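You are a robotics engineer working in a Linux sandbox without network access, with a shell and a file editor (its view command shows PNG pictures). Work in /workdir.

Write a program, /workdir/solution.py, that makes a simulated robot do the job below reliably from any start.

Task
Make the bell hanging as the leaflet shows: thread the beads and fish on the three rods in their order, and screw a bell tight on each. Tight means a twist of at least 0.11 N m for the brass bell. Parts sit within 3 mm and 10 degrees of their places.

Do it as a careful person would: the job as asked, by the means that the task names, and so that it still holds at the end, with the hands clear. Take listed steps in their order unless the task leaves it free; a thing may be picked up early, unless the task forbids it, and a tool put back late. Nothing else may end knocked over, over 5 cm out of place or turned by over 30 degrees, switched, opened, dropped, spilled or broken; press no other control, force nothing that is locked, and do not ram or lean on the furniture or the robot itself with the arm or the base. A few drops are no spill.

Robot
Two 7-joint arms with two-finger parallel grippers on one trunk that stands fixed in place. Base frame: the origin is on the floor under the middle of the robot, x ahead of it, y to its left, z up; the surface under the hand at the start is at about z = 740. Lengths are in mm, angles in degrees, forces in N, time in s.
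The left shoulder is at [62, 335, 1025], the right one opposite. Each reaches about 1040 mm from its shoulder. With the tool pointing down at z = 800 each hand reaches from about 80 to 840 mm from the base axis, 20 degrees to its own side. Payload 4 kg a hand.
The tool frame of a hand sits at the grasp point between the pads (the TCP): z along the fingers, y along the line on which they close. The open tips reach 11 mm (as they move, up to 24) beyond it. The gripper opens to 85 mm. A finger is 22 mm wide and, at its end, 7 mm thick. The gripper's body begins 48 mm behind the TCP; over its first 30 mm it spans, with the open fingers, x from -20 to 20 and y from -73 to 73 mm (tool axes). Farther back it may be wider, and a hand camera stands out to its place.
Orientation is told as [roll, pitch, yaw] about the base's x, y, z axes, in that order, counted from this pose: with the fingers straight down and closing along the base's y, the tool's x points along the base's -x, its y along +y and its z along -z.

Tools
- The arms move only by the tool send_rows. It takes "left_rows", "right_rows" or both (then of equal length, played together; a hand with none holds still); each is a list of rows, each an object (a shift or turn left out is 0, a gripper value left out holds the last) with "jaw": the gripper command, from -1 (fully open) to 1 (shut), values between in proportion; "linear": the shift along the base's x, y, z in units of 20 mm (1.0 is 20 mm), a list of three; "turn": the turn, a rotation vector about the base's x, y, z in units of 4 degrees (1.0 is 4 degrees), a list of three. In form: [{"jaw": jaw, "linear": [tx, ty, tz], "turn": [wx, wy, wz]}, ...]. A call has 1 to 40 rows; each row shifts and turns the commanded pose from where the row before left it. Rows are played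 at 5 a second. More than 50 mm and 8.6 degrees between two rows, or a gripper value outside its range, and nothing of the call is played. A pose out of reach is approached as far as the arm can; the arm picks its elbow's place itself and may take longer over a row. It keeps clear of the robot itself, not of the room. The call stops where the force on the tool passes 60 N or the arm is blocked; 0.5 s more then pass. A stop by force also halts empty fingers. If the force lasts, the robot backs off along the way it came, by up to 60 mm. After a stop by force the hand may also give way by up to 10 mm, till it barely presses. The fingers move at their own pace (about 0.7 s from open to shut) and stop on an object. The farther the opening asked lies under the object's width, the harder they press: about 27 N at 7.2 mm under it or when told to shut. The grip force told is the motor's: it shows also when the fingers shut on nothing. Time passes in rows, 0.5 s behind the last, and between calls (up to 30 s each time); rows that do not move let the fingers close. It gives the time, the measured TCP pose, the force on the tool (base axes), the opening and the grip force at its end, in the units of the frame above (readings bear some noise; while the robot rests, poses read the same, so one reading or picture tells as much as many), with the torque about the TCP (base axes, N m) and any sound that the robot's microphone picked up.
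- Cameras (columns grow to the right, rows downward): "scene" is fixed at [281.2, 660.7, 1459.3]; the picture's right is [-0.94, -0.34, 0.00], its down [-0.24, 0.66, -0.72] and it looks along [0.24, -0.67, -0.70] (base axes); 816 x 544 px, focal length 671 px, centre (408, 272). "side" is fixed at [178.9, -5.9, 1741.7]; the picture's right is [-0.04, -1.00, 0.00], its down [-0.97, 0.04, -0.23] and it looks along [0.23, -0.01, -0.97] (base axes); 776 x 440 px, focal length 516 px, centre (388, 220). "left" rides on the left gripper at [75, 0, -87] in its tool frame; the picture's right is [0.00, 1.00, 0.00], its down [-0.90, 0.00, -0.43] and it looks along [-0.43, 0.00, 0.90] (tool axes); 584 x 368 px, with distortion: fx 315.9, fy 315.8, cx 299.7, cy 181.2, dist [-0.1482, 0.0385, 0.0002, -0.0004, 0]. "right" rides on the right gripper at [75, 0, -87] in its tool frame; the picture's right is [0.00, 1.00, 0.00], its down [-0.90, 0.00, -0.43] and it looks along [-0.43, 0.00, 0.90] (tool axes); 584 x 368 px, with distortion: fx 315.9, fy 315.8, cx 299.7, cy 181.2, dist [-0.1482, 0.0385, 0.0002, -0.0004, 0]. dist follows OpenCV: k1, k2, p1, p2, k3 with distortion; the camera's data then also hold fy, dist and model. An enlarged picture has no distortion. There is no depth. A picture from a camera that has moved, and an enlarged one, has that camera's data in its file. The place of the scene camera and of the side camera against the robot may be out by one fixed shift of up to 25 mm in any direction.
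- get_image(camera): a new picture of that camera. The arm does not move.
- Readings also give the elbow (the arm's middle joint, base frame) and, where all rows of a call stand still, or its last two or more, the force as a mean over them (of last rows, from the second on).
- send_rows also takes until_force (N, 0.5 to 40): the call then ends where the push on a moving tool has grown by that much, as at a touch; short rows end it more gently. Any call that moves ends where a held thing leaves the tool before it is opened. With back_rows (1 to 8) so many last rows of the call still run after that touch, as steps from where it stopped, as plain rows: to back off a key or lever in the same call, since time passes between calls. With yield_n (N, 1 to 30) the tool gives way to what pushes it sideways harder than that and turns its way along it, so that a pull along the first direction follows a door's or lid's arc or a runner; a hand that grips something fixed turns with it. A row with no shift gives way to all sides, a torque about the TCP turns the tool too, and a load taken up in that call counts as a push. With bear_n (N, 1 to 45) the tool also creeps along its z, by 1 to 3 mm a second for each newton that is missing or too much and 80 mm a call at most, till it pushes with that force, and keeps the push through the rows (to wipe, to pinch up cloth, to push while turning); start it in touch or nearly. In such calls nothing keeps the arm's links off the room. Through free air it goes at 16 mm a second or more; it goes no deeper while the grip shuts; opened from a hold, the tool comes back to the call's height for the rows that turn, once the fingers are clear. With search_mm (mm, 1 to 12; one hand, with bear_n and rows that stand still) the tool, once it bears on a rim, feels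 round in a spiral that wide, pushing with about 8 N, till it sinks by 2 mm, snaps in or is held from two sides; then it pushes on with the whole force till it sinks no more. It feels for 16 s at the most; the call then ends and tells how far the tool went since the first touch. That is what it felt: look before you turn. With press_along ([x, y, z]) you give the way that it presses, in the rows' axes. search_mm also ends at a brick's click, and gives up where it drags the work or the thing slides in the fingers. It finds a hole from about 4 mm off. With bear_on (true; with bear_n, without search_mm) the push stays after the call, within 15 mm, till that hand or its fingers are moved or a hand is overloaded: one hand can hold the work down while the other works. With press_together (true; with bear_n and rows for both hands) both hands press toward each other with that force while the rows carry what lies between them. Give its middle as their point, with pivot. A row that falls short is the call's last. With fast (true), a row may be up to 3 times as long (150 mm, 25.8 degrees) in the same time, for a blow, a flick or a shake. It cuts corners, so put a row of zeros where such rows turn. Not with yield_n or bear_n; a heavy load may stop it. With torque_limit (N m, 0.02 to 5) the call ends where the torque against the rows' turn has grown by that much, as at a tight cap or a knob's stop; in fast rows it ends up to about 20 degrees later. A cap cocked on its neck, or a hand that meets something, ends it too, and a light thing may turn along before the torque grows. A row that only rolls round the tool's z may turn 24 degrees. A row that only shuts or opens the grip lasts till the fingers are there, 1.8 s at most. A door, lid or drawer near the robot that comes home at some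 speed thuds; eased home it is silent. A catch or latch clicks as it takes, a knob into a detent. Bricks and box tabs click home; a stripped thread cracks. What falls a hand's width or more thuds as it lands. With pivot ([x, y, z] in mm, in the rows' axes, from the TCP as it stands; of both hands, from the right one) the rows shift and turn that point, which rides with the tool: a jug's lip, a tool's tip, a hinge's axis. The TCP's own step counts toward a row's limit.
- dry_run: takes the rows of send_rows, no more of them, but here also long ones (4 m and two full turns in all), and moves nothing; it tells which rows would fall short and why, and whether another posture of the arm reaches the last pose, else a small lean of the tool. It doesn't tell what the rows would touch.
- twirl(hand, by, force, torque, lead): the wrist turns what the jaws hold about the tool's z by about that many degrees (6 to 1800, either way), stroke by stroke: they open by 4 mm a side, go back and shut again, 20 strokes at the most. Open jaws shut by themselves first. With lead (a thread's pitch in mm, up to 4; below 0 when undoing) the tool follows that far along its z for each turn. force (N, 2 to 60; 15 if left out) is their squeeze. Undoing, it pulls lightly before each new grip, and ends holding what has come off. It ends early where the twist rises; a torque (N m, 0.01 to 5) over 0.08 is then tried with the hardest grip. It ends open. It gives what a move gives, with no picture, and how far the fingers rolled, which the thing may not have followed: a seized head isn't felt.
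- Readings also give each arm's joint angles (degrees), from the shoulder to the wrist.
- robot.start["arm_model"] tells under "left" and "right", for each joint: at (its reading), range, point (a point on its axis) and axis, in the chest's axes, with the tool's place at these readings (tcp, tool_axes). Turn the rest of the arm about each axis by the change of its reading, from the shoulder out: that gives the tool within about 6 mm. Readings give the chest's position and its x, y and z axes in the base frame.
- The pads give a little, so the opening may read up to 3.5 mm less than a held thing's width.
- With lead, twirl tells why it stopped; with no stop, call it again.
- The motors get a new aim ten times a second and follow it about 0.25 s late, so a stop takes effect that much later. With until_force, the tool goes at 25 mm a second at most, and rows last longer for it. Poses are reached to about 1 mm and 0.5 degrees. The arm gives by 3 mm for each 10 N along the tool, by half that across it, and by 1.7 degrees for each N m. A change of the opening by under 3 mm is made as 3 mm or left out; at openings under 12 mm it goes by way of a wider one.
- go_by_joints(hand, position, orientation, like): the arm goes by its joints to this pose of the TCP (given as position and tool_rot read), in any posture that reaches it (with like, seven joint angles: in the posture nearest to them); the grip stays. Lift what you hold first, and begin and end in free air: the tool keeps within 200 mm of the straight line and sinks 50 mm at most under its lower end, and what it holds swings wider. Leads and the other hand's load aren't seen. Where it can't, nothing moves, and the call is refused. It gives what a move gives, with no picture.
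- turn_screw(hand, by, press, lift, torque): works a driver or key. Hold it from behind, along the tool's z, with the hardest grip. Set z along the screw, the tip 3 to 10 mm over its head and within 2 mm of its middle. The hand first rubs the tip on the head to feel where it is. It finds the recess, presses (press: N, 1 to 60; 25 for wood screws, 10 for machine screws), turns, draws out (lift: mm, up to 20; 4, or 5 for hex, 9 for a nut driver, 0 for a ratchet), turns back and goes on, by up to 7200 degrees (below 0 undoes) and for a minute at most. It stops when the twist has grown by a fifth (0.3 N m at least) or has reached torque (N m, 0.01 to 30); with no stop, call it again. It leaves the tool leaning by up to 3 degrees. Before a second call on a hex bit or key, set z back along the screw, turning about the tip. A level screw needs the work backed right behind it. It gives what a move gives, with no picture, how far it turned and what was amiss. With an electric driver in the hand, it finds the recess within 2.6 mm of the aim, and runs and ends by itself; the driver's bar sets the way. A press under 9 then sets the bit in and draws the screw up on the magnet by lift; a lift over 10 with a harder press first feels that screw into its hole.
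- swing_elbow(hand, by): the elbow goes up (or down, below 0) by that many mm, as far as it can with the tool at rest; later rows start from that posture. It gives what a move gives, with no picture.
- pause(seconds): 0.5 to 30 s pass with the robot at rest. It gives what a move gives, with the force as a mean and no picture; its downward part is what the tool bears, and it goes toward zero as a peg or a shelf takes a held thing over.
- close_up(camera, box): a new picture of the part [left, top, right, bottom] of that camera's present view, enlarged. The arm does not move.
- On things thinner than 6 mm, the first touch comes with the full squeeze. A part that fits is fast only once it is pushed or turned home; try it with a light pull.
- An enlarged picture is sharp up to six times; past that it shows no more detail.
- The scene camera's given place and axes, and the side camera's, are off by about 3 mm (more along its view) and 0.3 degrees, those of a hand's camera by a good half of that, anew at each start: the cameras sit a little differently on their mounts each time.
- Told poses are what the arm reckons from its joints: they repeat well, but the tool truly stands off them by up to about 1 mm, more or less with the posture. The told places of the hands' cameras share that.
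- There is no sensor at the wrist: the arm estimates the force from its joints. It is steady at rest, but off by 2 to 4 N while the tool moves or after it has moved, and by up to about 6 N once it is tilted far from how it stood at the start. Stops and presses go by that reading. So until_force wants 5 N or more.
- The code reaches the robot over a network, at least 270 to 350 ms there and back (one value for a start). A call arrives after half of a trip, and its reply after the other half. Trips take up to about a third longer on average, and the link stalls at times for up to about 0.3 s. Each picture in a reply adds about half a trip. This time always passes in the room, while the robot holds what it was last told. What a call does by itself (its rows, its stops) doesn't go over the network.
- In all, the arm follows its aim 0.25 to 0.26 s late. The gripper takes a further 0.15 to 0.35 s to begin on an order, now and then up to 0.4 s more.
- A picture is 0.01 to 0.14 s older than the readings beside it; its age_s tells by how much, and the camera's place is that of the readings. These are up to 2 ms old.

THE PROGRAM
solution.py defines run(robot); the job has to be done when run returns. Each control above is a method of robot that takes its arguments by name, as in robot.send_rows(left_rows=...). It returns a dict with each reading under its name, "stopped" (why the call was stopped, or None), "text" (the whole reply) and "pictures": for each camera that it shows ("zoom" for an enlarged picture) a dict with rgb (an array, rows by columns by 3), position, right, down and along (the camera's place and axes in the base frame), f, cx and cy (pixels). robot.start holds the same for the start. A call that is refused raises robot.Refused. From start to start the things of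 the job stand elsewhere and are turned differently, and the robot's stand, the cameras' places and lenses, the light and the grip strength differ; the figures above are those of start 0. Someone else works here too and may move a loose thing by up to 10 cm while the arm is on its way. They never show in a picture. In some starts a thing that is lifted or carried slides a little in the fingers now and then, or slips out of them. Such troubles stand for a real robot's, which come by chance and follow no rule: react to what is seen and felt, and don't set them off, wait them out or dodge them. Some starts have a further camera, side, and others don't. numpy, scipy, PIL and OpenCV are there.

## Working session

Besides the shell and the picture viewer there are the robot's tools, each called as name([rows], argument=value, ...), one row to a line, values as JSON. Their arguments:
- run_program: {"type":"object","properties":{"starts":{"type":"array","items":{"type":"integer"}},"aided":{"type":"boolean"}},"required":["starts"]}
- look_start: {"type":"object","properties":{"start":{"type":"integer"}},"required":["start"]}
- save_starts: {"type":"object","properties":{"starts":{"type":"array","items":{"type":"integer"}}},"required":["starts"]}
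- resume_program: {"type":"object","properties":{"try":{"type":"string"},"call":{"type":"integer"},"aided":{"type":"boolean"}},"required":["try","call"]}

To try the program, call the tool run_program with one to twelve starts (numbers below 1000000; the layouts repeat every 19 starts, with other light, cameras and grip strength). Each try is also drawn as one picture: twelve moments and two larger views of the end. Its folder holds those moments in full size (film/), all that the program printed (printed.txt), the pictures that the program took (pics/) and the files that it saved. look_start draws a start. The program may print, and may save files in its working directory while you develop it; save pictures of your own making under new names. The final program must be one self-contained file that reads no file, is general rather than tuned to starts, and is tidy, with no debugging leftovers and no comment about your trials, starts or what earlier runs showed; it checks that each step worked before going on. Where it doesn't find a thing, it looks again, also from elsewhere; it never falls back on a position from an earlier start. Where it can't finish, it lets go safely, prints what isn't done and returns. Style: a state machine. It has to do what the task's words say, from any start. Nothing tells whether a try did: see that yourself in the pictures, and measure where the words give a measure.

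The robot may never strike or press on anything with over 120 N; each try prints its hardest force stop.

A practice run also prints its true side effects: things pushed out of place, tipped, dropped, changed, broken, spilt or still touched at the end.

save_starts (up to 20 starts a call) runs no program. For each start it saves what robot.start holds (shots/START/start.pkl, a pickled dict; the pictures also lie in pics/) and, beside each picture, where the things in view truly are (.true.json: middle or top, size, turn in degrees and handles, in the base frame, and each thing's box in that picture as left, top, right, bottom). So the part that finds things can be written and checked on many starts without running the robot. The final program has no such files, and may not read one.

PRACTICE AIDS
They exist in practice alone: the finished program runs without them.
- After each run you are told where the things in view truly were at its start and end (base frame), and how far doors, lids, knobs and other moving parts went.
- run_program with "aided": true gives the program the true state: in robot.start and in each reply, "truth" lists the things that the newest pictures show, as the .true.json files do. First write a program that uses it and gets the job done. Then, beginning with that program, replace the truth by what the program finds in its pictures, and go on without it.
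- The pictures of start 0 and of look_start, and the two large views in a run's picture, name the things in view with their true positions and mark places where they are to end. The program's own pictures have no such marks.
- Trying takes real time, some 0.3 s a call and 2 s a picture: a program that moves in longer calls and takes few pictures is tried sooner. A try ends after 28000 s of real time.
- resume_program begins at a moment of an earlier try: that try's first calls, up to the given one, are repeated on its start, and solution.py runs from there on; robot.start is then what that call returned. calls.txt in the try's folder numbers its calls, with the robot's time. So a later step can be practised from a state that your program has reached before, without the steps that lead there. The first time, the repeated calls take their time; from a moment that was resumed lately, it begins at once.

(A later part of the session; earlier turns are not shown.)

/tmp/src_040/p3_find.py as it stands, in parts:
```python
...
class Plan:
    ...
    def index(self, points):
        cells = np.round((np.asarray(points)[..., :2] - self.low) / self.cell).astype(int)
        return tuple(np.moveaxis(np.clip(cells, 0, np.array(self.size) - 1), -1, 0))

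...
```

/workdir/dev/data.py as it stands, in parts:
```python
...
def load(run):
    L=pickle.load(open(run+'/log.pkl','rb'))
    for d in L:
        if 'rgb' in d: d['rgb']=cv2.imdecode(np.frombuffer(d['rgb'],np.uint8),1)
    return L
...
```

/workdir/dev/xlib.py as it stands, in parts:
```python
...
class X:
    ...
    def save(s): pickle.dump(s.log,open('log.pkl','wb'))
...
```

View /workdir/view/speck400.png

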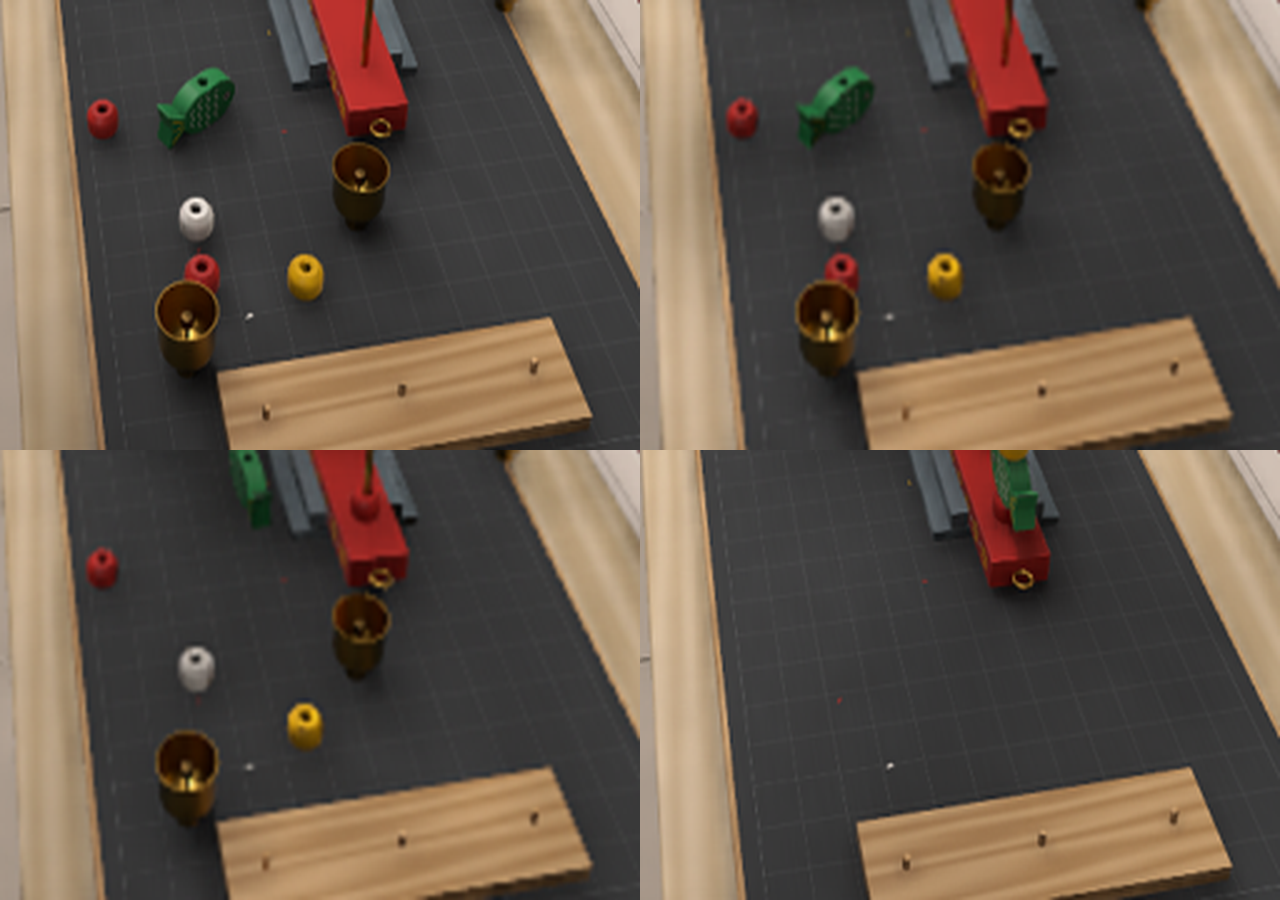

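run_program(starts=[406,407,408,409,410,411,412], aided=false)

```text
start 406: the program ran to its end; ended at 1357 s after 687 calls; force stops 0; side effects: none; picture: runs/041_start406/film.png
truly, at the start (base frame, mm): red barrel bead middle [368.0, -13.0, 756.0], turned -74.0 degrees; green fish middle [253.0, 76.0, 762.0], turned 173.0 degrees; yellow barrel bead middle [255.0, 329.0, 756.0], turned 147.0 degrees; yellow barrel bead middle [437.0, -68.0, 756.0], turned 71.0 degrees; orange fish middle [298.0, 232.0, 762.0], turned 113.0 degrees; white barrel bead middle [313.0, -15.0, 756.0], turned -100.0 degrees; blue fish middle [397.0, 348.0, 762.0], turned 175.0 degrees; red barrel bead middle [565.0, 420.0, 756.0], turned -158.0 degrees; red barrel bead middle [568.0, -218.0, 756.0], turned -118.0 degrees; green fish middle [465.0, 433.0, 762.0], turned -159.0 degrees; yellow barrel bead middle [318.0, 171.0, 756.0], turned -80.0 degrees; brass bell middle [394.0, -168.0, 778.0], turned -164.0 degrees; brass bell middle [304.0, -110.0, 768.0], turned -128.0 degrees; brass bell middle [241.0, -67.0, 760.0], turned -96.0 degrees; fish peg strip middle [415.0, 310.0, 763.0], turned -90.0 degrees; hanging bar middle [450.0, 110.0, 825.0], turned -90.0 degrees
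truly, at the end (base frame, mm): red barrel bead middle [450.0, 200.0, 785.0], turned -38.0 degrees; green fish middle [450.0, 195.0, 808.0], turned -90.0 degrees; yellow barrel bead middle [451.0, 20.0, 831.0], turned 159.0 degrees; yellow barrel bead middle [450.0, 200.0, 831.0], turned 67.0 degrees; orange fish middle [449.0, 104.0, 808.0], turned -92.0 degrees; white barrel bead middle [450.0, 110.0, 831.0], turned -90.0 degrees; blue fish middle [450.0, 104.0, 854.0], turned -91.0 degrees; red barrel bead middle [450.0, 110.0, 877.0], turned -171.0 degrees; red barrel bead middle [451.0, 20.0, 785.0], turned -81.0 degrees; green fish middle [451.0, 15.0, 808.0], turned -89.0 degrees; yellow barrel bead middle [450.0, 110.0, 785.0], turned -71.0 degrees; brass bell middle [450.0, 20.0, 860.0], turned -171.0 degrees; brass bell middle [450.0, 110.0, 906.0], turned -162.0 degrees; brass bell middle [450.0, 200.0, 860.0], turned -117.0 degrees; fish peg strip middle [415.0, 310.0, 763.0], turned -90.0 degrees; bell peg strip middle [415.0, -180.0, 757.0], turned -90.0 degrees

start 407: the program ran to its end; ended at 1444 s after 744 calls; force stops 0; side effects: none; picture: runs/041_start407/film.png
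truly, at the start (base frame, mm): red barrel bead middle [362.0, -139.0, 756.0], turned 65.0 degrees; green fish middle [285.0, 154.0, 759.0], turned -172.0 degrees; yellow barrel bead middle [374.0, -16.0, 756.0], turned -114.0 degrees; yellow barrel bead middle [401.0, -160.0, 756.0], turned 86.0 degrees; orange fish middle [312.0, 32.0, 762.0], turned -61.0 degrees; white barrel bead middle [395.0, -203.0, 756.0], turned -76.0 degrees; blue fish middle [288.0, 288.0, 760.0], turned -153.0 degrees; red barrel bead middle [372.0, 275.0, 756.0], turned -161.0 degrees; red barrel bead middle [545.0, -220.0, 756.0], turned -141.0 degrees; green fish middle [449.0, 188.0, 772.0], turned -20.0 degrees; yellow barrel bead middle [430.0, 76.0, 756.0], turned 170.0 degrees; brass bell middle [413.0, -266.0, 778.0], turned 158.0 degrees; brass bell middle [475.0, -343.0, 756.0], turned 10.0 degrees; brass bell middle [420.0, -82.0, 768.0], turned -68.0 degrees; fish peg strip middle [465.0, 210.0, 763.0], turned -90.0 degrees; hanging bar middle [500.0, 10.0, 825.0], turned -90.0 degrees
truly, at the end (base frame, mm): red barrel bead middle [500.0, 11.0, 877.0], turned 77.0 degrees; green fish middle [501.0, -85.0, 808.0], turned -90.0 degrees; yellow barrel bead middle [500.0, 101.0, 831.0], turned -104.0 degrees; yellow barrel bead middle [500.0, -79.0, 831.0], turned 93.0 degrees; orange fish middle [501.0, 6.0, 808.0], turned -90.0 degrees; white barrel bead middle [500.0, 11.0, 831.0], turned -81.0 degrees; blue fish middle [500.0, 5.0, 854.0], turned -90.0 degrees; red barrel bead middle [499.0, 102.0, 785.0], turned 178.0 degrees; red barrel bead middle [501.0, -79.0, 785.0], turned -128.0 degrees; green fish middle [500.0, 95.0, 808.0], turned -90.0 degrees; yellow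 barrel bead middle [500.0, 11.0, 785.0], turned -171.0 degrees; brass bell middle [500.0, -79.0, 860.0], turned 144.0 degrees; brass bell middle [500.0, 11.0, 906.0], turned -144.0 degrees; brass bell middle [500.0, 101.0, 860.0], turned -86.0 degrees; bell peg strip middle [465.0, -280.0, 757.0], turned -90.0 degrees; fish peg strip middle [465.0, 210.0, 763.0], turned -90.0 degrees

start 408: the program ran to its end; ended at 1477 s after 779 calls; force stops 0; side effects: none; picture: runs/041_start408/film.png
truly, at the start (base frame, mm): red barrel bead middle [324.0, -110.0, 756.0], turned 27.0 degrees; green fish middle [493.0, 211.0, 772.0], turned 147.0 degrees; yellow barrel bead middle [526.0, 106.0, 756.0], turned 129.0 degrees; yellow barrel bead middle [318.0, -191.0, 756.0], turned -166.0 degrees; orange fish middle [252.0, 16.0, 762.0], turned 106.0 degrees; white barrel bead middle [435.0, -190.0, 756.0], turned -90.0 degrees; blue fish middle [553.0, -9.0, 762.0], turned 50.0 degrees; red barrel bead middle [353.0, 157.0, 756.0], turned -88.0 degrees; red barrel bead middle [559.0, -105.0, 756.0], turned 75.0 degrees; green fish middle [282.0, 111.0, 762.0], turned 130.0 degrees; yellow barrel bead middle [531.0, 296.0, 756.0], turned -11.0 degrees; brass bell middle [380.0, -115.0, 768.0], turned -111.0 degrees; brass bell middle [405.0, -307.0, 778.0], turned -105.0 degrees; brass bell middle [295.0, -328.0, 768.0], turned 164.0 degrees; hanging bar middle [450.0, 10.0, 825.0], turned -90.0 degrees; bar holder middle [450.0, 10.0, 758.0], turned -90.0 degrees
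truly, at the end (base frame, mm): red barrel bead middle [451.0, -80.0, 785.0], turned 42.0 degrees; green fish middle [450.0, 93.0, 808.0], turned -90.0 degrees; yellow barrel bead middle [451.0, 9.0, 785.0], turned 152.0 degrees; yellow barrel bead middle [451.0, -80.0, 831.0], turned 159.0 degrees; orange fish middle [450.0, 4.0, 808.0], turned -88.0 degrees; white barrel bead middle [450.0, 10.0, 831.0], turned -116.0 degrees; blue fish middle [450.0, 4.0, 854.0], turned -91.0 degrees; red barrel bead middle [450.0, 9.0, 877.0], turned -98.0 degrees; red barrel bead middle [450.0, 99.0, 785.0], turned 93.0 degrees; green fish middle [451.0, -86.0, 808.0], turned -91.0 degrees; yellow barrel bead middle [450.0, 99.0, 831.0], turned -4.0 degrees; brass bell middle [450.0, 99.0, 860.0], turned -133.0 degrees; brass bell middle [450.0, -81.0, 860.0], turned -114.0 degrees; brass bell middle [450.0, 9.0, 906.0], turned 146.0 degrees; bell peg strip middle [415.0, -280.0, 757.0], turned -90.0 degrees; fish peg strip middle [415.0, 210.0, 763.0], turned -90.0 degrees

start 409: the program ran to its end; ended at 1458 s after 731 calls; force stops 0; side effects: none; picture: runs/041_start409/film.png
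truly, at the start (base frame, mm): red barrel bead middle [485.0, 27.0, 756.0], turned 96.0 degrees; green fish middle [370.0, 444.0, 762.0], turned 86.0 degrees; yellow barrel bead middle [381.0, 182.0, 756.0], turned 78.0 degrees; yellow barrel bead middle [529.0, -45.0, 756.0], turned -145.0 degrees; orange fish middle [313.0, 117.0, 747.0], turned 146.0 degrees; white barrel bead middle [476.0, -15.0, 756.0], turned 86.0 degrees; blue fish middle [367.0, 354.0, 765.0], turned 42.0 degrees; red barrel bead middle [434.0, 212.0, 756.0], turned 93.0 degrees; red barrel bead middle [403.0, -192.0, 748.0], turned 112.0 degrees; green fish middle [478.0, 288.0, 762.0], turned 42.0 degrees; yellow barrel bead middle [350.0, 256.0, 756.0], turned 0.0 degrees; brass bell middle [428.0, 27.0, 768.0], turned 153.0 degrees; brass bell middle [515.0, -130.0, 778.0], turned -90.0 degrees; brass bell middle [562.0, -79.0, 764.0], turned 20.0 degrees; bell peg strip middle [515.0, -130.0, 757.0], turned -90.0 degrees; hanging bar middle [550.0, 160.0, 825.0], turned -90.0 degrees
truly, at the end (base frame, mm): red barrel bead middle [551.0, 69.0, 785.0], turned 89.0 degrees; green fish middle [551.0, 63.0, 808.0], turned -90.0 degrees; yellow barrel bead middle [550.0, 159.0, 785.0], turned 78.0 degrees; yellow barrel bead middle [551.0, 69.0, 831.0], turned -132.0 degrees; orange fish middle [550.0, 153.0, 808.0], turned -90.0 degrees; white barrel bead middle [550.0, 159.0, 831.0], turned 76.0 degrees; blue fish middle [550.0, 154.0, 854.0], turned -90.0 degrees; red barrel bead middle [550.0, 249.0, 785.0], turned 107.0 degrees; red barrel bead middle [550.0, 159.0, 877.0], turned 102.0 degrees; green fish middle [550.0, 244.0, 808.0], turned -90.0 degrees; yellow barrel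 bead middle [550.0, 249.0, 831.0], turned -9.0 degrees; brass bell middle [550.0, 249.0, 860.0], turned 142.0 degrees; brass bell middle [550.0, 69.0, 860.0], turned -103.0 degrees; brass bell middle [550.0, 159.0, 906.0], turned -42.0 degrees; fish peg strip middle [515.0, 360.0, 763.0], turned -90.0 degrees

start 410: the program ran to its end; ended at 1494 s after 740 calls; force stops 0; side effects: none; picture: runs/041_start410/film.png
truly, at the start (base frame, mm): red barrel bead middle [420.0, -245.0, 756.0], turned -90.0 degrees; green fish middle [510.0, 286.0, 762.0], turned -164.0 degrees; yellow barrel bead middle [360.0, 96.0, 756.0], turned -37.0 degrees; yellow barrel bead middle [476.0, -237.0, 756.0], turned 14.0 degrees; orange fish middle [393.0, -97.0, 762.0], turned 140.0 degrees; white barrel bead middle [421.0, -189.0, 756.0], turned -130.0 degrees; blue fish middle [384.0, 257.0, 762.0], turned 116.0 degrees; red barrel bead middle [465.0, 27.0, 756.0], turned 49.0 degrees; red barrel bead middle [412.0, 2.0, 756.0], turned 132.0 degrees; green fish middle [662.0, -156.0, 762.0], turned 154.0 degrees; yellow barrel bead middle [432.0, 234.0, 756.0], turned 117.0 degrees; brass bell middle [402.0, -293.0, 763.0], turned 11.0 degrees; brass bell middle [501.0, -282.0, 763.0], turned 172.0 degrees; brass bell middle [677.0, -289.0, 768.0], turned 142.0 degrees; hanging bar middle [550.0, -40.0, 825.0], turned -90.0 degrees; bell peg strip middle [515.0, -330.0, 757.0], turned -90.0 degrees
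truly, at the end (base frame, mm): red barrel bead middle [551.0, -130.0, 785.0], turned -92.0 degrees; green fish middle [550.0, -136.0, 808.0], turned -90.0 degrees; yellow barrel bead middle [549.0, 50.0, 831.0], turned -25.0 degrees; yellow barrel bead middle [550.0, -40.0, 785.0], turned 14.0 degrees; orange fish middle [551.0, -46.0, 808.0], turned -91.0 degrees; white barrel bead middle [550.0, -40.0, 831.0], turned -125.0 degrees; blue fish middle [550.0, -46.0, 854.0], turned -90.0 degrees; red barrel bead middle [549.0, 50.0, 785.0], turned 59.0 degrees; red barrel bead middle [550.0, -40.0, 877.0], turned 102.0 degrees; green fish middle [550.0, 44.0, 808.0], turned -90.0 degrees; yellow barrel bead middle [551.0, -129.0, 831.0], turned 122.0 degrees; brass bell middle [550.0, -130.0, 860.0], turned 52.0 degrees; brass bell middle [550.0, -40.0, 906.0], turned 172.0 degrees; brass bell middle [550.0, 50.0, 860.0], turned 121.0 degrees; bell peg strip middle [515.0, -330.0, 757.0], turned -90.0 degrees

start 411: the program ran to its end; ended at 1616 s after 845 calls; force stops 0; side effects: none; picture: runs/041_start411/film.png
truly, at the start (base frame, mm): red barrel bead middle [320.0, -195.0, 756.0], turned -90.0 degrees; green fish middle [229.0, -87.0, 751.0], turned -27.0 degrees; yellow barrel bead middle [575.0, 242.0, 756.0], turned 92.0 degrees; yellow barrel bead middle [333.0, -127.0, 756.0], turned -7.0 degrees; orange fish middle [345.0, 330.0, 762.0], turned 2.0 degrees; white barrel bead middle [423.0, -159.0, 756.0], turned -147.0 degrees; blue fish middle [353.0, -86.0, 762.0], turned -176.0 degrees; red barrel bead middle [253.0, 28.0, 756.0], turned -75.0 degrees; red barrel bead middle [311.0, -29.0, 756.0], turned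 -21.0 degrees; green fish middle [518.0, -84.0, 762.0], turned -84.0 degrees; yellow barrel bead middle [564.0, -17.0, 756.0], turned 30.0 degrees; brass bell middle [307.0, -298.0, 768.0], turned 41.0 degrees; brass bell middle [369.0, -178.0, 768.0], turned 75.0 degrees; brass bell middle [549.0, -282.0, 768.0], turned -19.0 degrees; hanging bar middle [450.0, 10.0, 825.0], turned -90.0 degrees; bar holder middle [450.0, 10.0, 758.0], turned -90.0 degrees
truly, at the end (base frame, mm): red barrel bead middle [451.0, -80.0, 785.0], turned -78.0 degrees; green fish middle [451.0, -85.0, 808.0], turned -89.0 degrees; yellow barrel bead middle [450.0, 100.0, 831.0], turned 72.0 degrees; yellow barrel bead middle [451.0, -80.0, 831.0], turned 3.0 degrees; orange fish middle [450.0, 4.0, 808.0], turned -88.0 degrees; white barrel bead middle [450.0, 10.0, 831.0], turned -147.0 degrees; blue fish middle [449.0, 4.0, 854.0], turned -91.0 degrees; red barrel bead middle [450.0, 100.0, 785.0], turned -58.0 degrees; red barrel bead middle [449.0, 10.0, 877.0], turned -151.0 degrees; green fish middle [450.0, 94.0, 808.0], turned -90.0 degrees; yellow barrel bead middle [450.0, 10.0, 785.0], turned 28.0 degrees; brass bell middle [450.0, 10.0, 906.0], turned 11.0 degrees; brass bell middle [449.0, 100.0, 860.0], turned 53.0 degrees; brass bell middle [450.0, -80.0, 860.0], turned -44.0 degrees; bell peg strip middle [415.0, -280.0, 757.0], turned -90.0 degrees; fish peg strip middle [415.0, 210.0, 763.0], turned -90.0 degrees

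start 412: the program ran to its end; ended at 1389 s after 720 calls; force stops 0; side effects: none; picture: runs/041_start412/film.png
truly, at the start (base frame, mm): red barrel bead middle [402.0, -80.0, 756.0], turned 103.0 degrees; green fish middle [280.0, -17.0, 762.0], turned -47.0 degrees; yellow barrel bead middle [572.0, 267.0, 756.0], turned 96.0 degrees; yellow barrel bead middle [411.0, -125.0, 756.0], turned 171.0 degrees; orange fish middle [277.0, 295.0, 766.0], turned -71.0 degrees; white barrel bead middle [308.0, -162.0, 756.0], turned -174.0 degrees; blue fish middle [378.0, 195.0, 762.0], turned 105.0 degrees; red barrel bead middle [363.0, 319.0, 756.0], turned 101.0 degrees; red barrel bead middle [352.0, 32.0, 756.0], turned 83.0 degrees; green fish middle [544.0, 70.0, 762.0], turned -75.0 degrees; yellow barrel bead middle [272.0, 138.0, 756.0], turned -36.0 degrees; brass bell middle [308.0, -82.0, 768.0], turned 40.0 degrees; brass bell middle [399.0, -217.0, 778.0], turned 2.0 degrees; brass bell middle [534.0, -192.0, 768.0], turned 162.0 degrees; hanging bar middle [450.0, 60.0, 825.0], turned -90.0 degrees; bell peg strip middle [415.0, -230.0, 757.0], turned -90.0 degrees
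truly, at the end (base frame, mm): red barrel bead middle [451.0, -29.0, 785.0], turned 95.0 degrees; green fish middle [451.0, -34.0, 808.0], turned -88.0 degrees; yellow barrel bead middle [450.0, 151.0, 831.0], turned 107.0 degrees; yellow barrel bead middle [450.0, 61.0, 785.0], turned 163.0 degrees; orange fish middle [451.0, 55.0, 808.0], turned -89.0 degrees; white barrel bead middle [450.0, 61.0, 831.0], turned -163.0 degrees; blue fish middle [450.0, 55.0, 854.0], turned -90.0 degrees; red barrel bead middle [450.0, 61.0, 877.0], turned 87.0 degrees; red barrel bead middle [450.0, 151.0, 785.0], turned 106.0 degrees; green fish middle [450.0, 145.0, 808.0], turned -90.0 degrees; yellow barrel bead middle [451.0, -29.0, 831.0], turned -27.0 degrees; brass bell middle [450.0, 151.0, 860.0], turned 16.0 degrees; brass bell middle [450.0, 61.0, 906.0], turned -21.0 degrees; brass bell middle [451.0, -29.0, 860.0], turned 156.0 degrees; fish peg strip middle [415.0, 260.0, 763.0], turned -90.0 degrees; bell peg strip middle [415.0, -230.0, 757.0], turned -90.0 degrees
```

```bash
cd /workdir && for s in 406 407 408 409 410 411 412; do echo "$s printed: $(wc -c < runs/041_start$s/printed.txt) bytes; same file: $(cmp -s runs/041_start$s/solution.py solution.py && echo yes)"; done; head -3 runs/040_start400/calls.txt; sed -n 95,150p runs/040_start400/calls.txt | tr '\n' ';'; echo; ls runs/040_start400/pics | wc -l; ls runs/040_start400/pics | sed -n 40,56p; cat runs/040_start400/pics/$(ls runs/040_start400/pics | grep json | sed -n 30p); cat dev/wrap.py | head -60
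```

```text
406 printed: 0 bytes; same file: yes
407 printed: 0 bytes; same file: yes
408 printed: 0 bytes; same file: yes
409 printed: 0 bytes; same file: yes
410 printed: 0 bytes; same file: yes
411 printed: 0 bytes; same file: yes
412 printed: 0 bytes; same file: yes
1 4.1 s go_by_joints
2 4.5 s dry_run
3 8.0 s send_rows
95 229.5 s dry_run;96 232.8 s send_rows;97 233.2 s close_up;98 233.8 s close_up;99 235.6 s send_rows;100 236.6 s send_rows;101 237.8 s send_rows;102 238.8 s send_rows;103 241.5 s send_rows;104 245.6 s send_rows;105 247.1 s send_rows;106 248.3 s send_rows;107 249.8 s send_rows;108 250.4 s dry_run;109 252.4 s send_rows;110 252.8 s close_up;111 271.5 s send_rows;112 272.2 s dry_run;113 274.6 s send_rows;114 275.0 s close_up;115 275.5 s close_up;116 276.3 s dry_run;117 279.2 s send_rows;118 279.6 s close_up;119 307.7 s send_rows;120 308.4 s dry_run;121 313.7 s send_rows;122 314.0 s close_up;123 315.3 s send_rows;124 317.8 s send_rows;125 319.2 s send_rows;126 320.5 s send_rows;127 321.5 s dry_run;128 324.5 s send_rows;129 324.9 s close_up;130 325.5 s close_up;131 327.4 s send_rows;132 328.5 s send_rows;133 329.5 s send_rows;134 330.6 s send_rows;135 333.1 s send_rows;136 337.2 s send_rows;137 338.6 s send_rows;138 340.0 s send_rows;139 341.6 s send_rows;140 342.1 s dry_run;141 344.6 s send_rows;142 345.0 s close_up;143 347.6 s dry_run;144 354.1 s send_rows;145 355.2 s send_rows;146 355.8 s dry_run;147 360.1 s send_rows;148 360.4 s close_up;149 361.0 s close_up;150 361.9 s dry_run;
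304
083_zoom.png
089_zoom.json
089_zoom.png
092_zoom.json
092_zoom.png
097_zoom.json
097_zoom.png
100_zoom.json
100_zoom.png
105_zoom.json
105_zoom.png
106_zoom.json
106_zoom.png
109_zoom.json
109_zoom.png
114_zoom.json
114_zoom.png
{"position": [660.9, 66.8, 976.8], "right": [-0.6398, 0.7686, 0.0008], "down": [0.6939, 0.5772, 0.4305], "along": [0.3305, 0.276, -0.9026], "f": 704.7, "cx": 306.9, "cy": 60.0, "age_s": 0.048}

# ======== dev wrapper
import pickle, time, traceback
np.set_printoptions(precision=1, suppress=True, linewidth=250)
LOGF = None
RECORD = []
CTX = {"state": "", "job": None, "truth": None, "t": 0, "indent": ""}
def log(*a):
    print(*a, file=LOGF, flush=True)
class Spy:
    def __init__(s, robot): s.r = robot; s.start = robot.start; s.Refused = robot.Refused; s.n = 0
    def __getattr__(s, name):
        f = getattr(s.r, name)
        def g(**k):
            s.n += 1
            try: r = f(**k)
            except s.Refused as e:
                log("    REFUSED", name, str(e)[:200]); raise
            CTX["t"] = r.get("t", CTX["t"]); CTX["n"] = s.n
            if "truth" in r and name in ("close_up", "get_image"): CTX["truth"] = r["truth"]
            if name == "dry_run":
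                if "fall short" in r["text"]: log("    dry:", r["text"][:200].replace("\n", " "))
            elif r.get("stopped") and not (CTX["state"] == "thread" and "as was asked" in r["stopped"]) or "heard" in r["text"] or name == "twirl":
                side = "left" if "left_rows" in k or k.get("hand") == "left" else "right"
                log("    stop", name, f"#{s.n}", str(r.get("stopped"))[:110], np.array(r[side + "_position"]), np.array(r[side + "_tool_rot"]) if name == "twirl" else "", r[side + "_joint angles"][6] if name == "twirl" else "", np.array(r[side + "_ft_force"]),
                    {a: r[a] for a in r if a in ("fingers rolled", "strokes", "sound", "heard")}, r["text"][r["text"].find("heard") - 10:][:80] if "heard" in r["text"] else "")
            return r
        return g
_vi = View.__init__
def _vinit(s, picture, tool, gap, mount):
    _vi(s, picture, tool, gap, mount)
    j = CTX["job"]
    d = {k: picture[k] for k in ("f", "cx", "cy", "position", "right", "down", "along")}
    d.update(rgb=cv2.imencode(".jpg", picture["rgb"], [cv2.IMWRITE_JPEG_QUALITY, 97, cv2.IMWRITE_JPEG_SAMPLING_FACTOR, cv2.IMWRITE_JPEG_SAMPLING_FACTOR_444])[1].tobytes(),
             tool_p=tool.p, tool_R=tool.R, gap=gap, mount=(mount.p, mount.R), tag=CTX["state"], truth=CTX["truth"], n=CTX.get("n"), fits=[], side=j.arm.side, step=14 - len(j.todo),
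             held=(j.hold.held.p, j.hold.held.R, j.hold.width) if j.hold else None, kind=j.grip.part.kind if j.grip else None,
             bar=(j.bench.bar.p, j.bench.bar.R) if j.bench else None)
    s.rec = d; s.idx = len(RECORD); RECORD.append(d)
View.__init__ = _vinit
def nearest_truth(kind, p):
    T = [t for t in CTX["truth"] or [] if t["name"].split()[-1] == kind.split()[-1]]
    if not T: return ""
    t = min(T, key=lambda t: np.linalg.norm(np.array(t["centre"]) - p))
    return f"| true d={p - np.array(t['centre'])} yaw {t['yaw']} tilt {t['tilt']}"
def mid(part): return part.pose.to_base([5.75, 0, 0]) if part.shape is FISH else part.pose.p
def tell(part): return f"{part.kind} {mid(part)} tilt {part.tilt():.0f} yaw {heading(part.pose.R[:, 0]):.0f} sh {part.share:.2f}"
_pf = Part.fitted
def _fitted(s, views, doubt, **o):
    r = _pf(s, views, doubt, **o)
    CTX["view"] = views[0]
    if CTX["state"] in ("grasp", "check", "straighten", "inspect") and len(views) == 1 and not views[0].rec["fits"]:
        views[0].rec["fits"].append((r.kind, r.pose.p, r.pose.R))
        log(f"    fit v{views[0].idx}", tell(r), "moved", r.pose.p - s.pose.p, nearest_truth(r.kind, mid(r)))
    return r
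Part.fitted = _fitted
_mh = Job.measure_hold
def _measure_hold(s):
    old = s.hold.held
    r = _mh(s); view = CTX["view"]
```

```bash
cd /workdir && cat > dev/story.py <<'P'
"""Reads the sequence of states out of a plain run's saved pictures (by their zoom)."""
import sys,glob,json,numpy as np
for run in sys.argv[1:]:
    fs=sorted(glob.glob(run+'/pics/*_zoom.json'))
    out=[]
    for f in fs:
        d=json.load(open(f)); out.append((f.split('/')[-1][:3],d['f'],d['position']))
    print(run, ' '.join(f"{n}:{f:.0f}" for n,f,p in out))
P
python dev/story.py runs/040_start400 runs/040_start404
```

```text
runs/040_start400 012:272 016:588 020:459 024:588 028:461 033:391 041:587 045:461 049:588 053:459 058:384 062:373 066:375 071:376 076:375 083:374 089:373 092:373 097:374 100:272 105:341 106:980 109:842 114:676 122:474 123:705 136:702 141:340 142:981 145:842 150:674 158:483 159:705 172:696 178:340 180:972 183:847 187:679 195:482 196:717 209:698 217:342 218:982 221:855 225:688 233:479 234:503 247:696 251:341 252:981 255:845 259:683 267:507 268:495 281:699 287:340 288:972 293:858 297:694 309:511 310:1060 311:1109 314:376 317:375 321:342 322:991 325:862 330:701 337:510 338:506 351:705 355:341 356:981 359:863 364:688 371:502 372:717 382:704 387:342 388:980 391:854 395:688 402:494 403:717 416:701 422:342 423:984 426:828 431:686 438:504 439:722 451:698 456:343 457:986 460:850 464:686 472:450 473:494 485:699 489:340 490:973 493:838 497:668 504:482 505:705 517:698 521:341 522:974 525:860 529:690 537:545 538:677 547:696 597:510 598:1063 599:962 600:1108 601:1016 602:1065 609:340 610:971 613:859 617:697 624:513 625:686 635:698 685:507 686:1057 687:952 688:1106 689:1017 690:1056 691:957 695:341 696:984 699:868 703:702 710:526 711:685 722:696 779:509 780:1062 781:961 782:1108 783:1022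 784:915 785:1058 787:959
runs/040_start404 012:272 015:586 019:462 023:587 027:460 032:387 039:587 043:461 047:588 051:461 057:386 061:374 064:374 068:374 072:375 079:374 082:374 086:374 089:373 093:272 098:340 099:973 102:843 107:675 115:472 116:704 129:699 134:341 135:984 138:843 143:673 151:473 152:704 164:699 168:341 169:984 173:843 177:670 185:474 186:704 199:699 205:342 206:982 209:864 213:696 221:481 222:502 235:705 239:343 240:991 244:868 248:702 257:482 258:502 270:698 274:341 275:981 278:860 282:693 290:482 291:502 304:700 308:341 309:982 312:843 317:678 324:472 325:704 337:699 341:341 342:982 345:838 349:673 357:473 358:704 369:699 374:341 375:972 378:838 382:673 389:459 390:704 403:696 407:341 408:982 411:850 415:686 423:467 424:496 436:696 441:341 442:972 445:838 449:670 456:474 457:704 470:698 474:340 475:971 478:855 482:691 489:507 490:673 502:698 552:508 553:1054 554:954 555:1104 556:1016 557:1060 576:508 577:1054 578:954 579:1105 580:1017 581:1060 587:340 588:981 591:842 595:680 602:498 603:659 615:702 664:513 665:1061 666:957 667:1116 668:1023 669:1072 670:964 674:341 675:984 678:851 683:687 690:511 691:664 702:699 753:510 754:1060 755:954 756:1108 757:1023 758:910 759:1066 760:965
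```

```bash
cd /workdir && cat > dev/story.py <<'P'
"""Reads the sequence of states out of a plain run's saved pictures (by their zoom)."""
import sys,glob,json,re,numpy as np
for run in sys.argv[1:]:
    fs=sorted(glob.glob(run+'/pics/*_zoom.json'),key=lambda f:int(f.split('/')[-1].split('_')[0]))
    P=[(int(f.split('/')[-1].split('_')[0]),json.load(open(f))['f']) for f in fs]
    i=[k for k,(n,f) in enumerate(P) if abs(f-272)<9][1]+1
    out=[]
    while i<len(P):
        n,f=P[i]; nxt=[g for _,g in P[i+1:i+8]]+[0]*7
        if 325<f<356:
            k=3; s='L'
            if 640<nxt[2]<740: k=4; s='LG'
            out.append(s if s=='LG' else f'L@{n}'); i+=k
        elif 360<f<390: out.append(f'SEARCH@{n}'); i+=1
        elif 490<f<530 and nxt[0]>900:
            k=1
            while i+k<len(P) and P[i+k][1]>880: k+=1
            out.append(f'I{k-1}'); i+=k
        elif 430<f<570 and P[i+1][0]==n+1: out.append('A'); i+=2
        elif 680<f<720: out.append('C'); i+=1
        else: out.append(f'?{n}:{f:.0f}'); i+=1
    s=' '.join(out).replace('LG A C','.')
    print(run[5:],s)
P
python dev/story.py runs/040_start40? runs/041_start4??
```

```text
040_start400 . . . . . LG I2 SEARCH@314 SEARCH@317 . . . . . . . I5 . I6 . I7
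040_start401 . . . LG SEARCH@221 SEARCH@224 . . . . . . . . . I5 I5 LG SEARCH@630 SEARCH@633 . I6 LG ?740:650 . I7
040_start402 LG L@113 . . . . LG ?278:498 . . . . . . . . I5 . I6 LG ?725:653 LG I6 SEARCH@766 SEARCH@771 . I7
040_start403 . . . . . LG ?282:499 . . . . LG SEARCH@451 SEARCH@454 . . . I5 . I6 . I7
040_start404 . . . . . . . . . . . . I5 I5 . I6 . I7
040_start405 LG L@116 . . . . LG A ?290:536 A C . . . . LG LG LG SEARCH@502 ?503:1090 ?506:871 C ?515:517 LG ?538:499 . . . I5 . I6 . I7
041_start406 . . . . . . . . . . . . I5 . I6 LG A ?676:660 C I7
041_start407 LG L@112 . LG ?174:488 ?176:730 C . . . I2 I2 . . . . . . . I5 . I6 LG ?710:679 . I7
041_start408 . . . . . . I3 I3 I3 . LG L@405 . . . . . I5 I5 . I6 . I7
041_start409 . . . . LG ?257:486 . . . . . . . . I5 . I6 LG ?692:635 . I7
041_start410 . . . . . . . . . . . . I5 LG SEARCH@585 SEARCH@588 . I6 LG A ?704:657 . I7
041_start411 . L@130 . . . LG A ?264:486 ?268:507 ?270:486 C I1 I1 . I2 I2 LG ?381:486 . . LG ?476:472 C C . . LG C . . I5 I5 . I6 . I7
041_start412 . LG A ?158:721 A C . . . . I3 I3 . . . . . . I5 . I6 . I7
```

```bash
cd /workdir && python - <<'P'
from PIL import Image, ImageDraw
import glob
def pics(run):
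    return sorted(glob.glob(run+'/pics/*_zoom.png'),key=lambda f:int(f.split('/')[-1].split('_')[0]))
def num(f): return int(f.split('/')[-1].split('_')[0])
cases=[('040_start400',297,314),('040_start401',None,221),('040_start401',None,630),('040_start402',None,766),('040_start403',None,451),('041_start410',None,585)]
W,H=330,208
out=Image.new('RGB',(4*W,len(cases)*H))
import json
for r,(run,_,n) in enumerate(cases):
    fs=pics('runs/'+run); k=[num(f) for f in fs].index(n)
    g=max(j for j in range(k) if 640<json.load(open(fs[j][:-3]+'json'))['f']<740)
    for c,j in enumerate((g,k,k+1,k+3)):
        im=Image.open(fs[j]).convert('RGB').resize((W,H),Image.LANCZOS)
        ImageDraw.Draw(im).text((4,4),f"{run[-3:]} #{num(fs[j])}",fill=(255,255,0))
        out.paste(im,(c*W,r*H))
out.save('view/drops.png')
for run,a,b in (('040_start405',455,545),('041_start411',245,285),('041_start411',455,600)):
    print(run,' '.join(f"{num(f)}:{json.load(open(f[:-3]+'json'))['f']:.0f}" for f in pics('runs/'+run) if a<=num(f)<=b))
P
```

```text
040_start405 461:342 462:987 466:894 470:729 482:340 483:982 487:832 492:706 502:378 503:1090 506:871 510:706 515:517 525:341 526:980 529:846 533:681 538:499
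041_start411 247:841 251:681 259:510 260:493 264:486 268:507 270:486 282:701
041_start411 457:704 461:341 462:973 465:838 469:671 476:472 478:704 490:702 494:341 495:982 498:842 502:671 510:472 511:704 523:702 527:342 528:982 531:860 535:693 543:480 544:501 555:704 560:340 561:972 564:838 569:671 574:704 584:341 585:984 588:843 592:673 600:472
```

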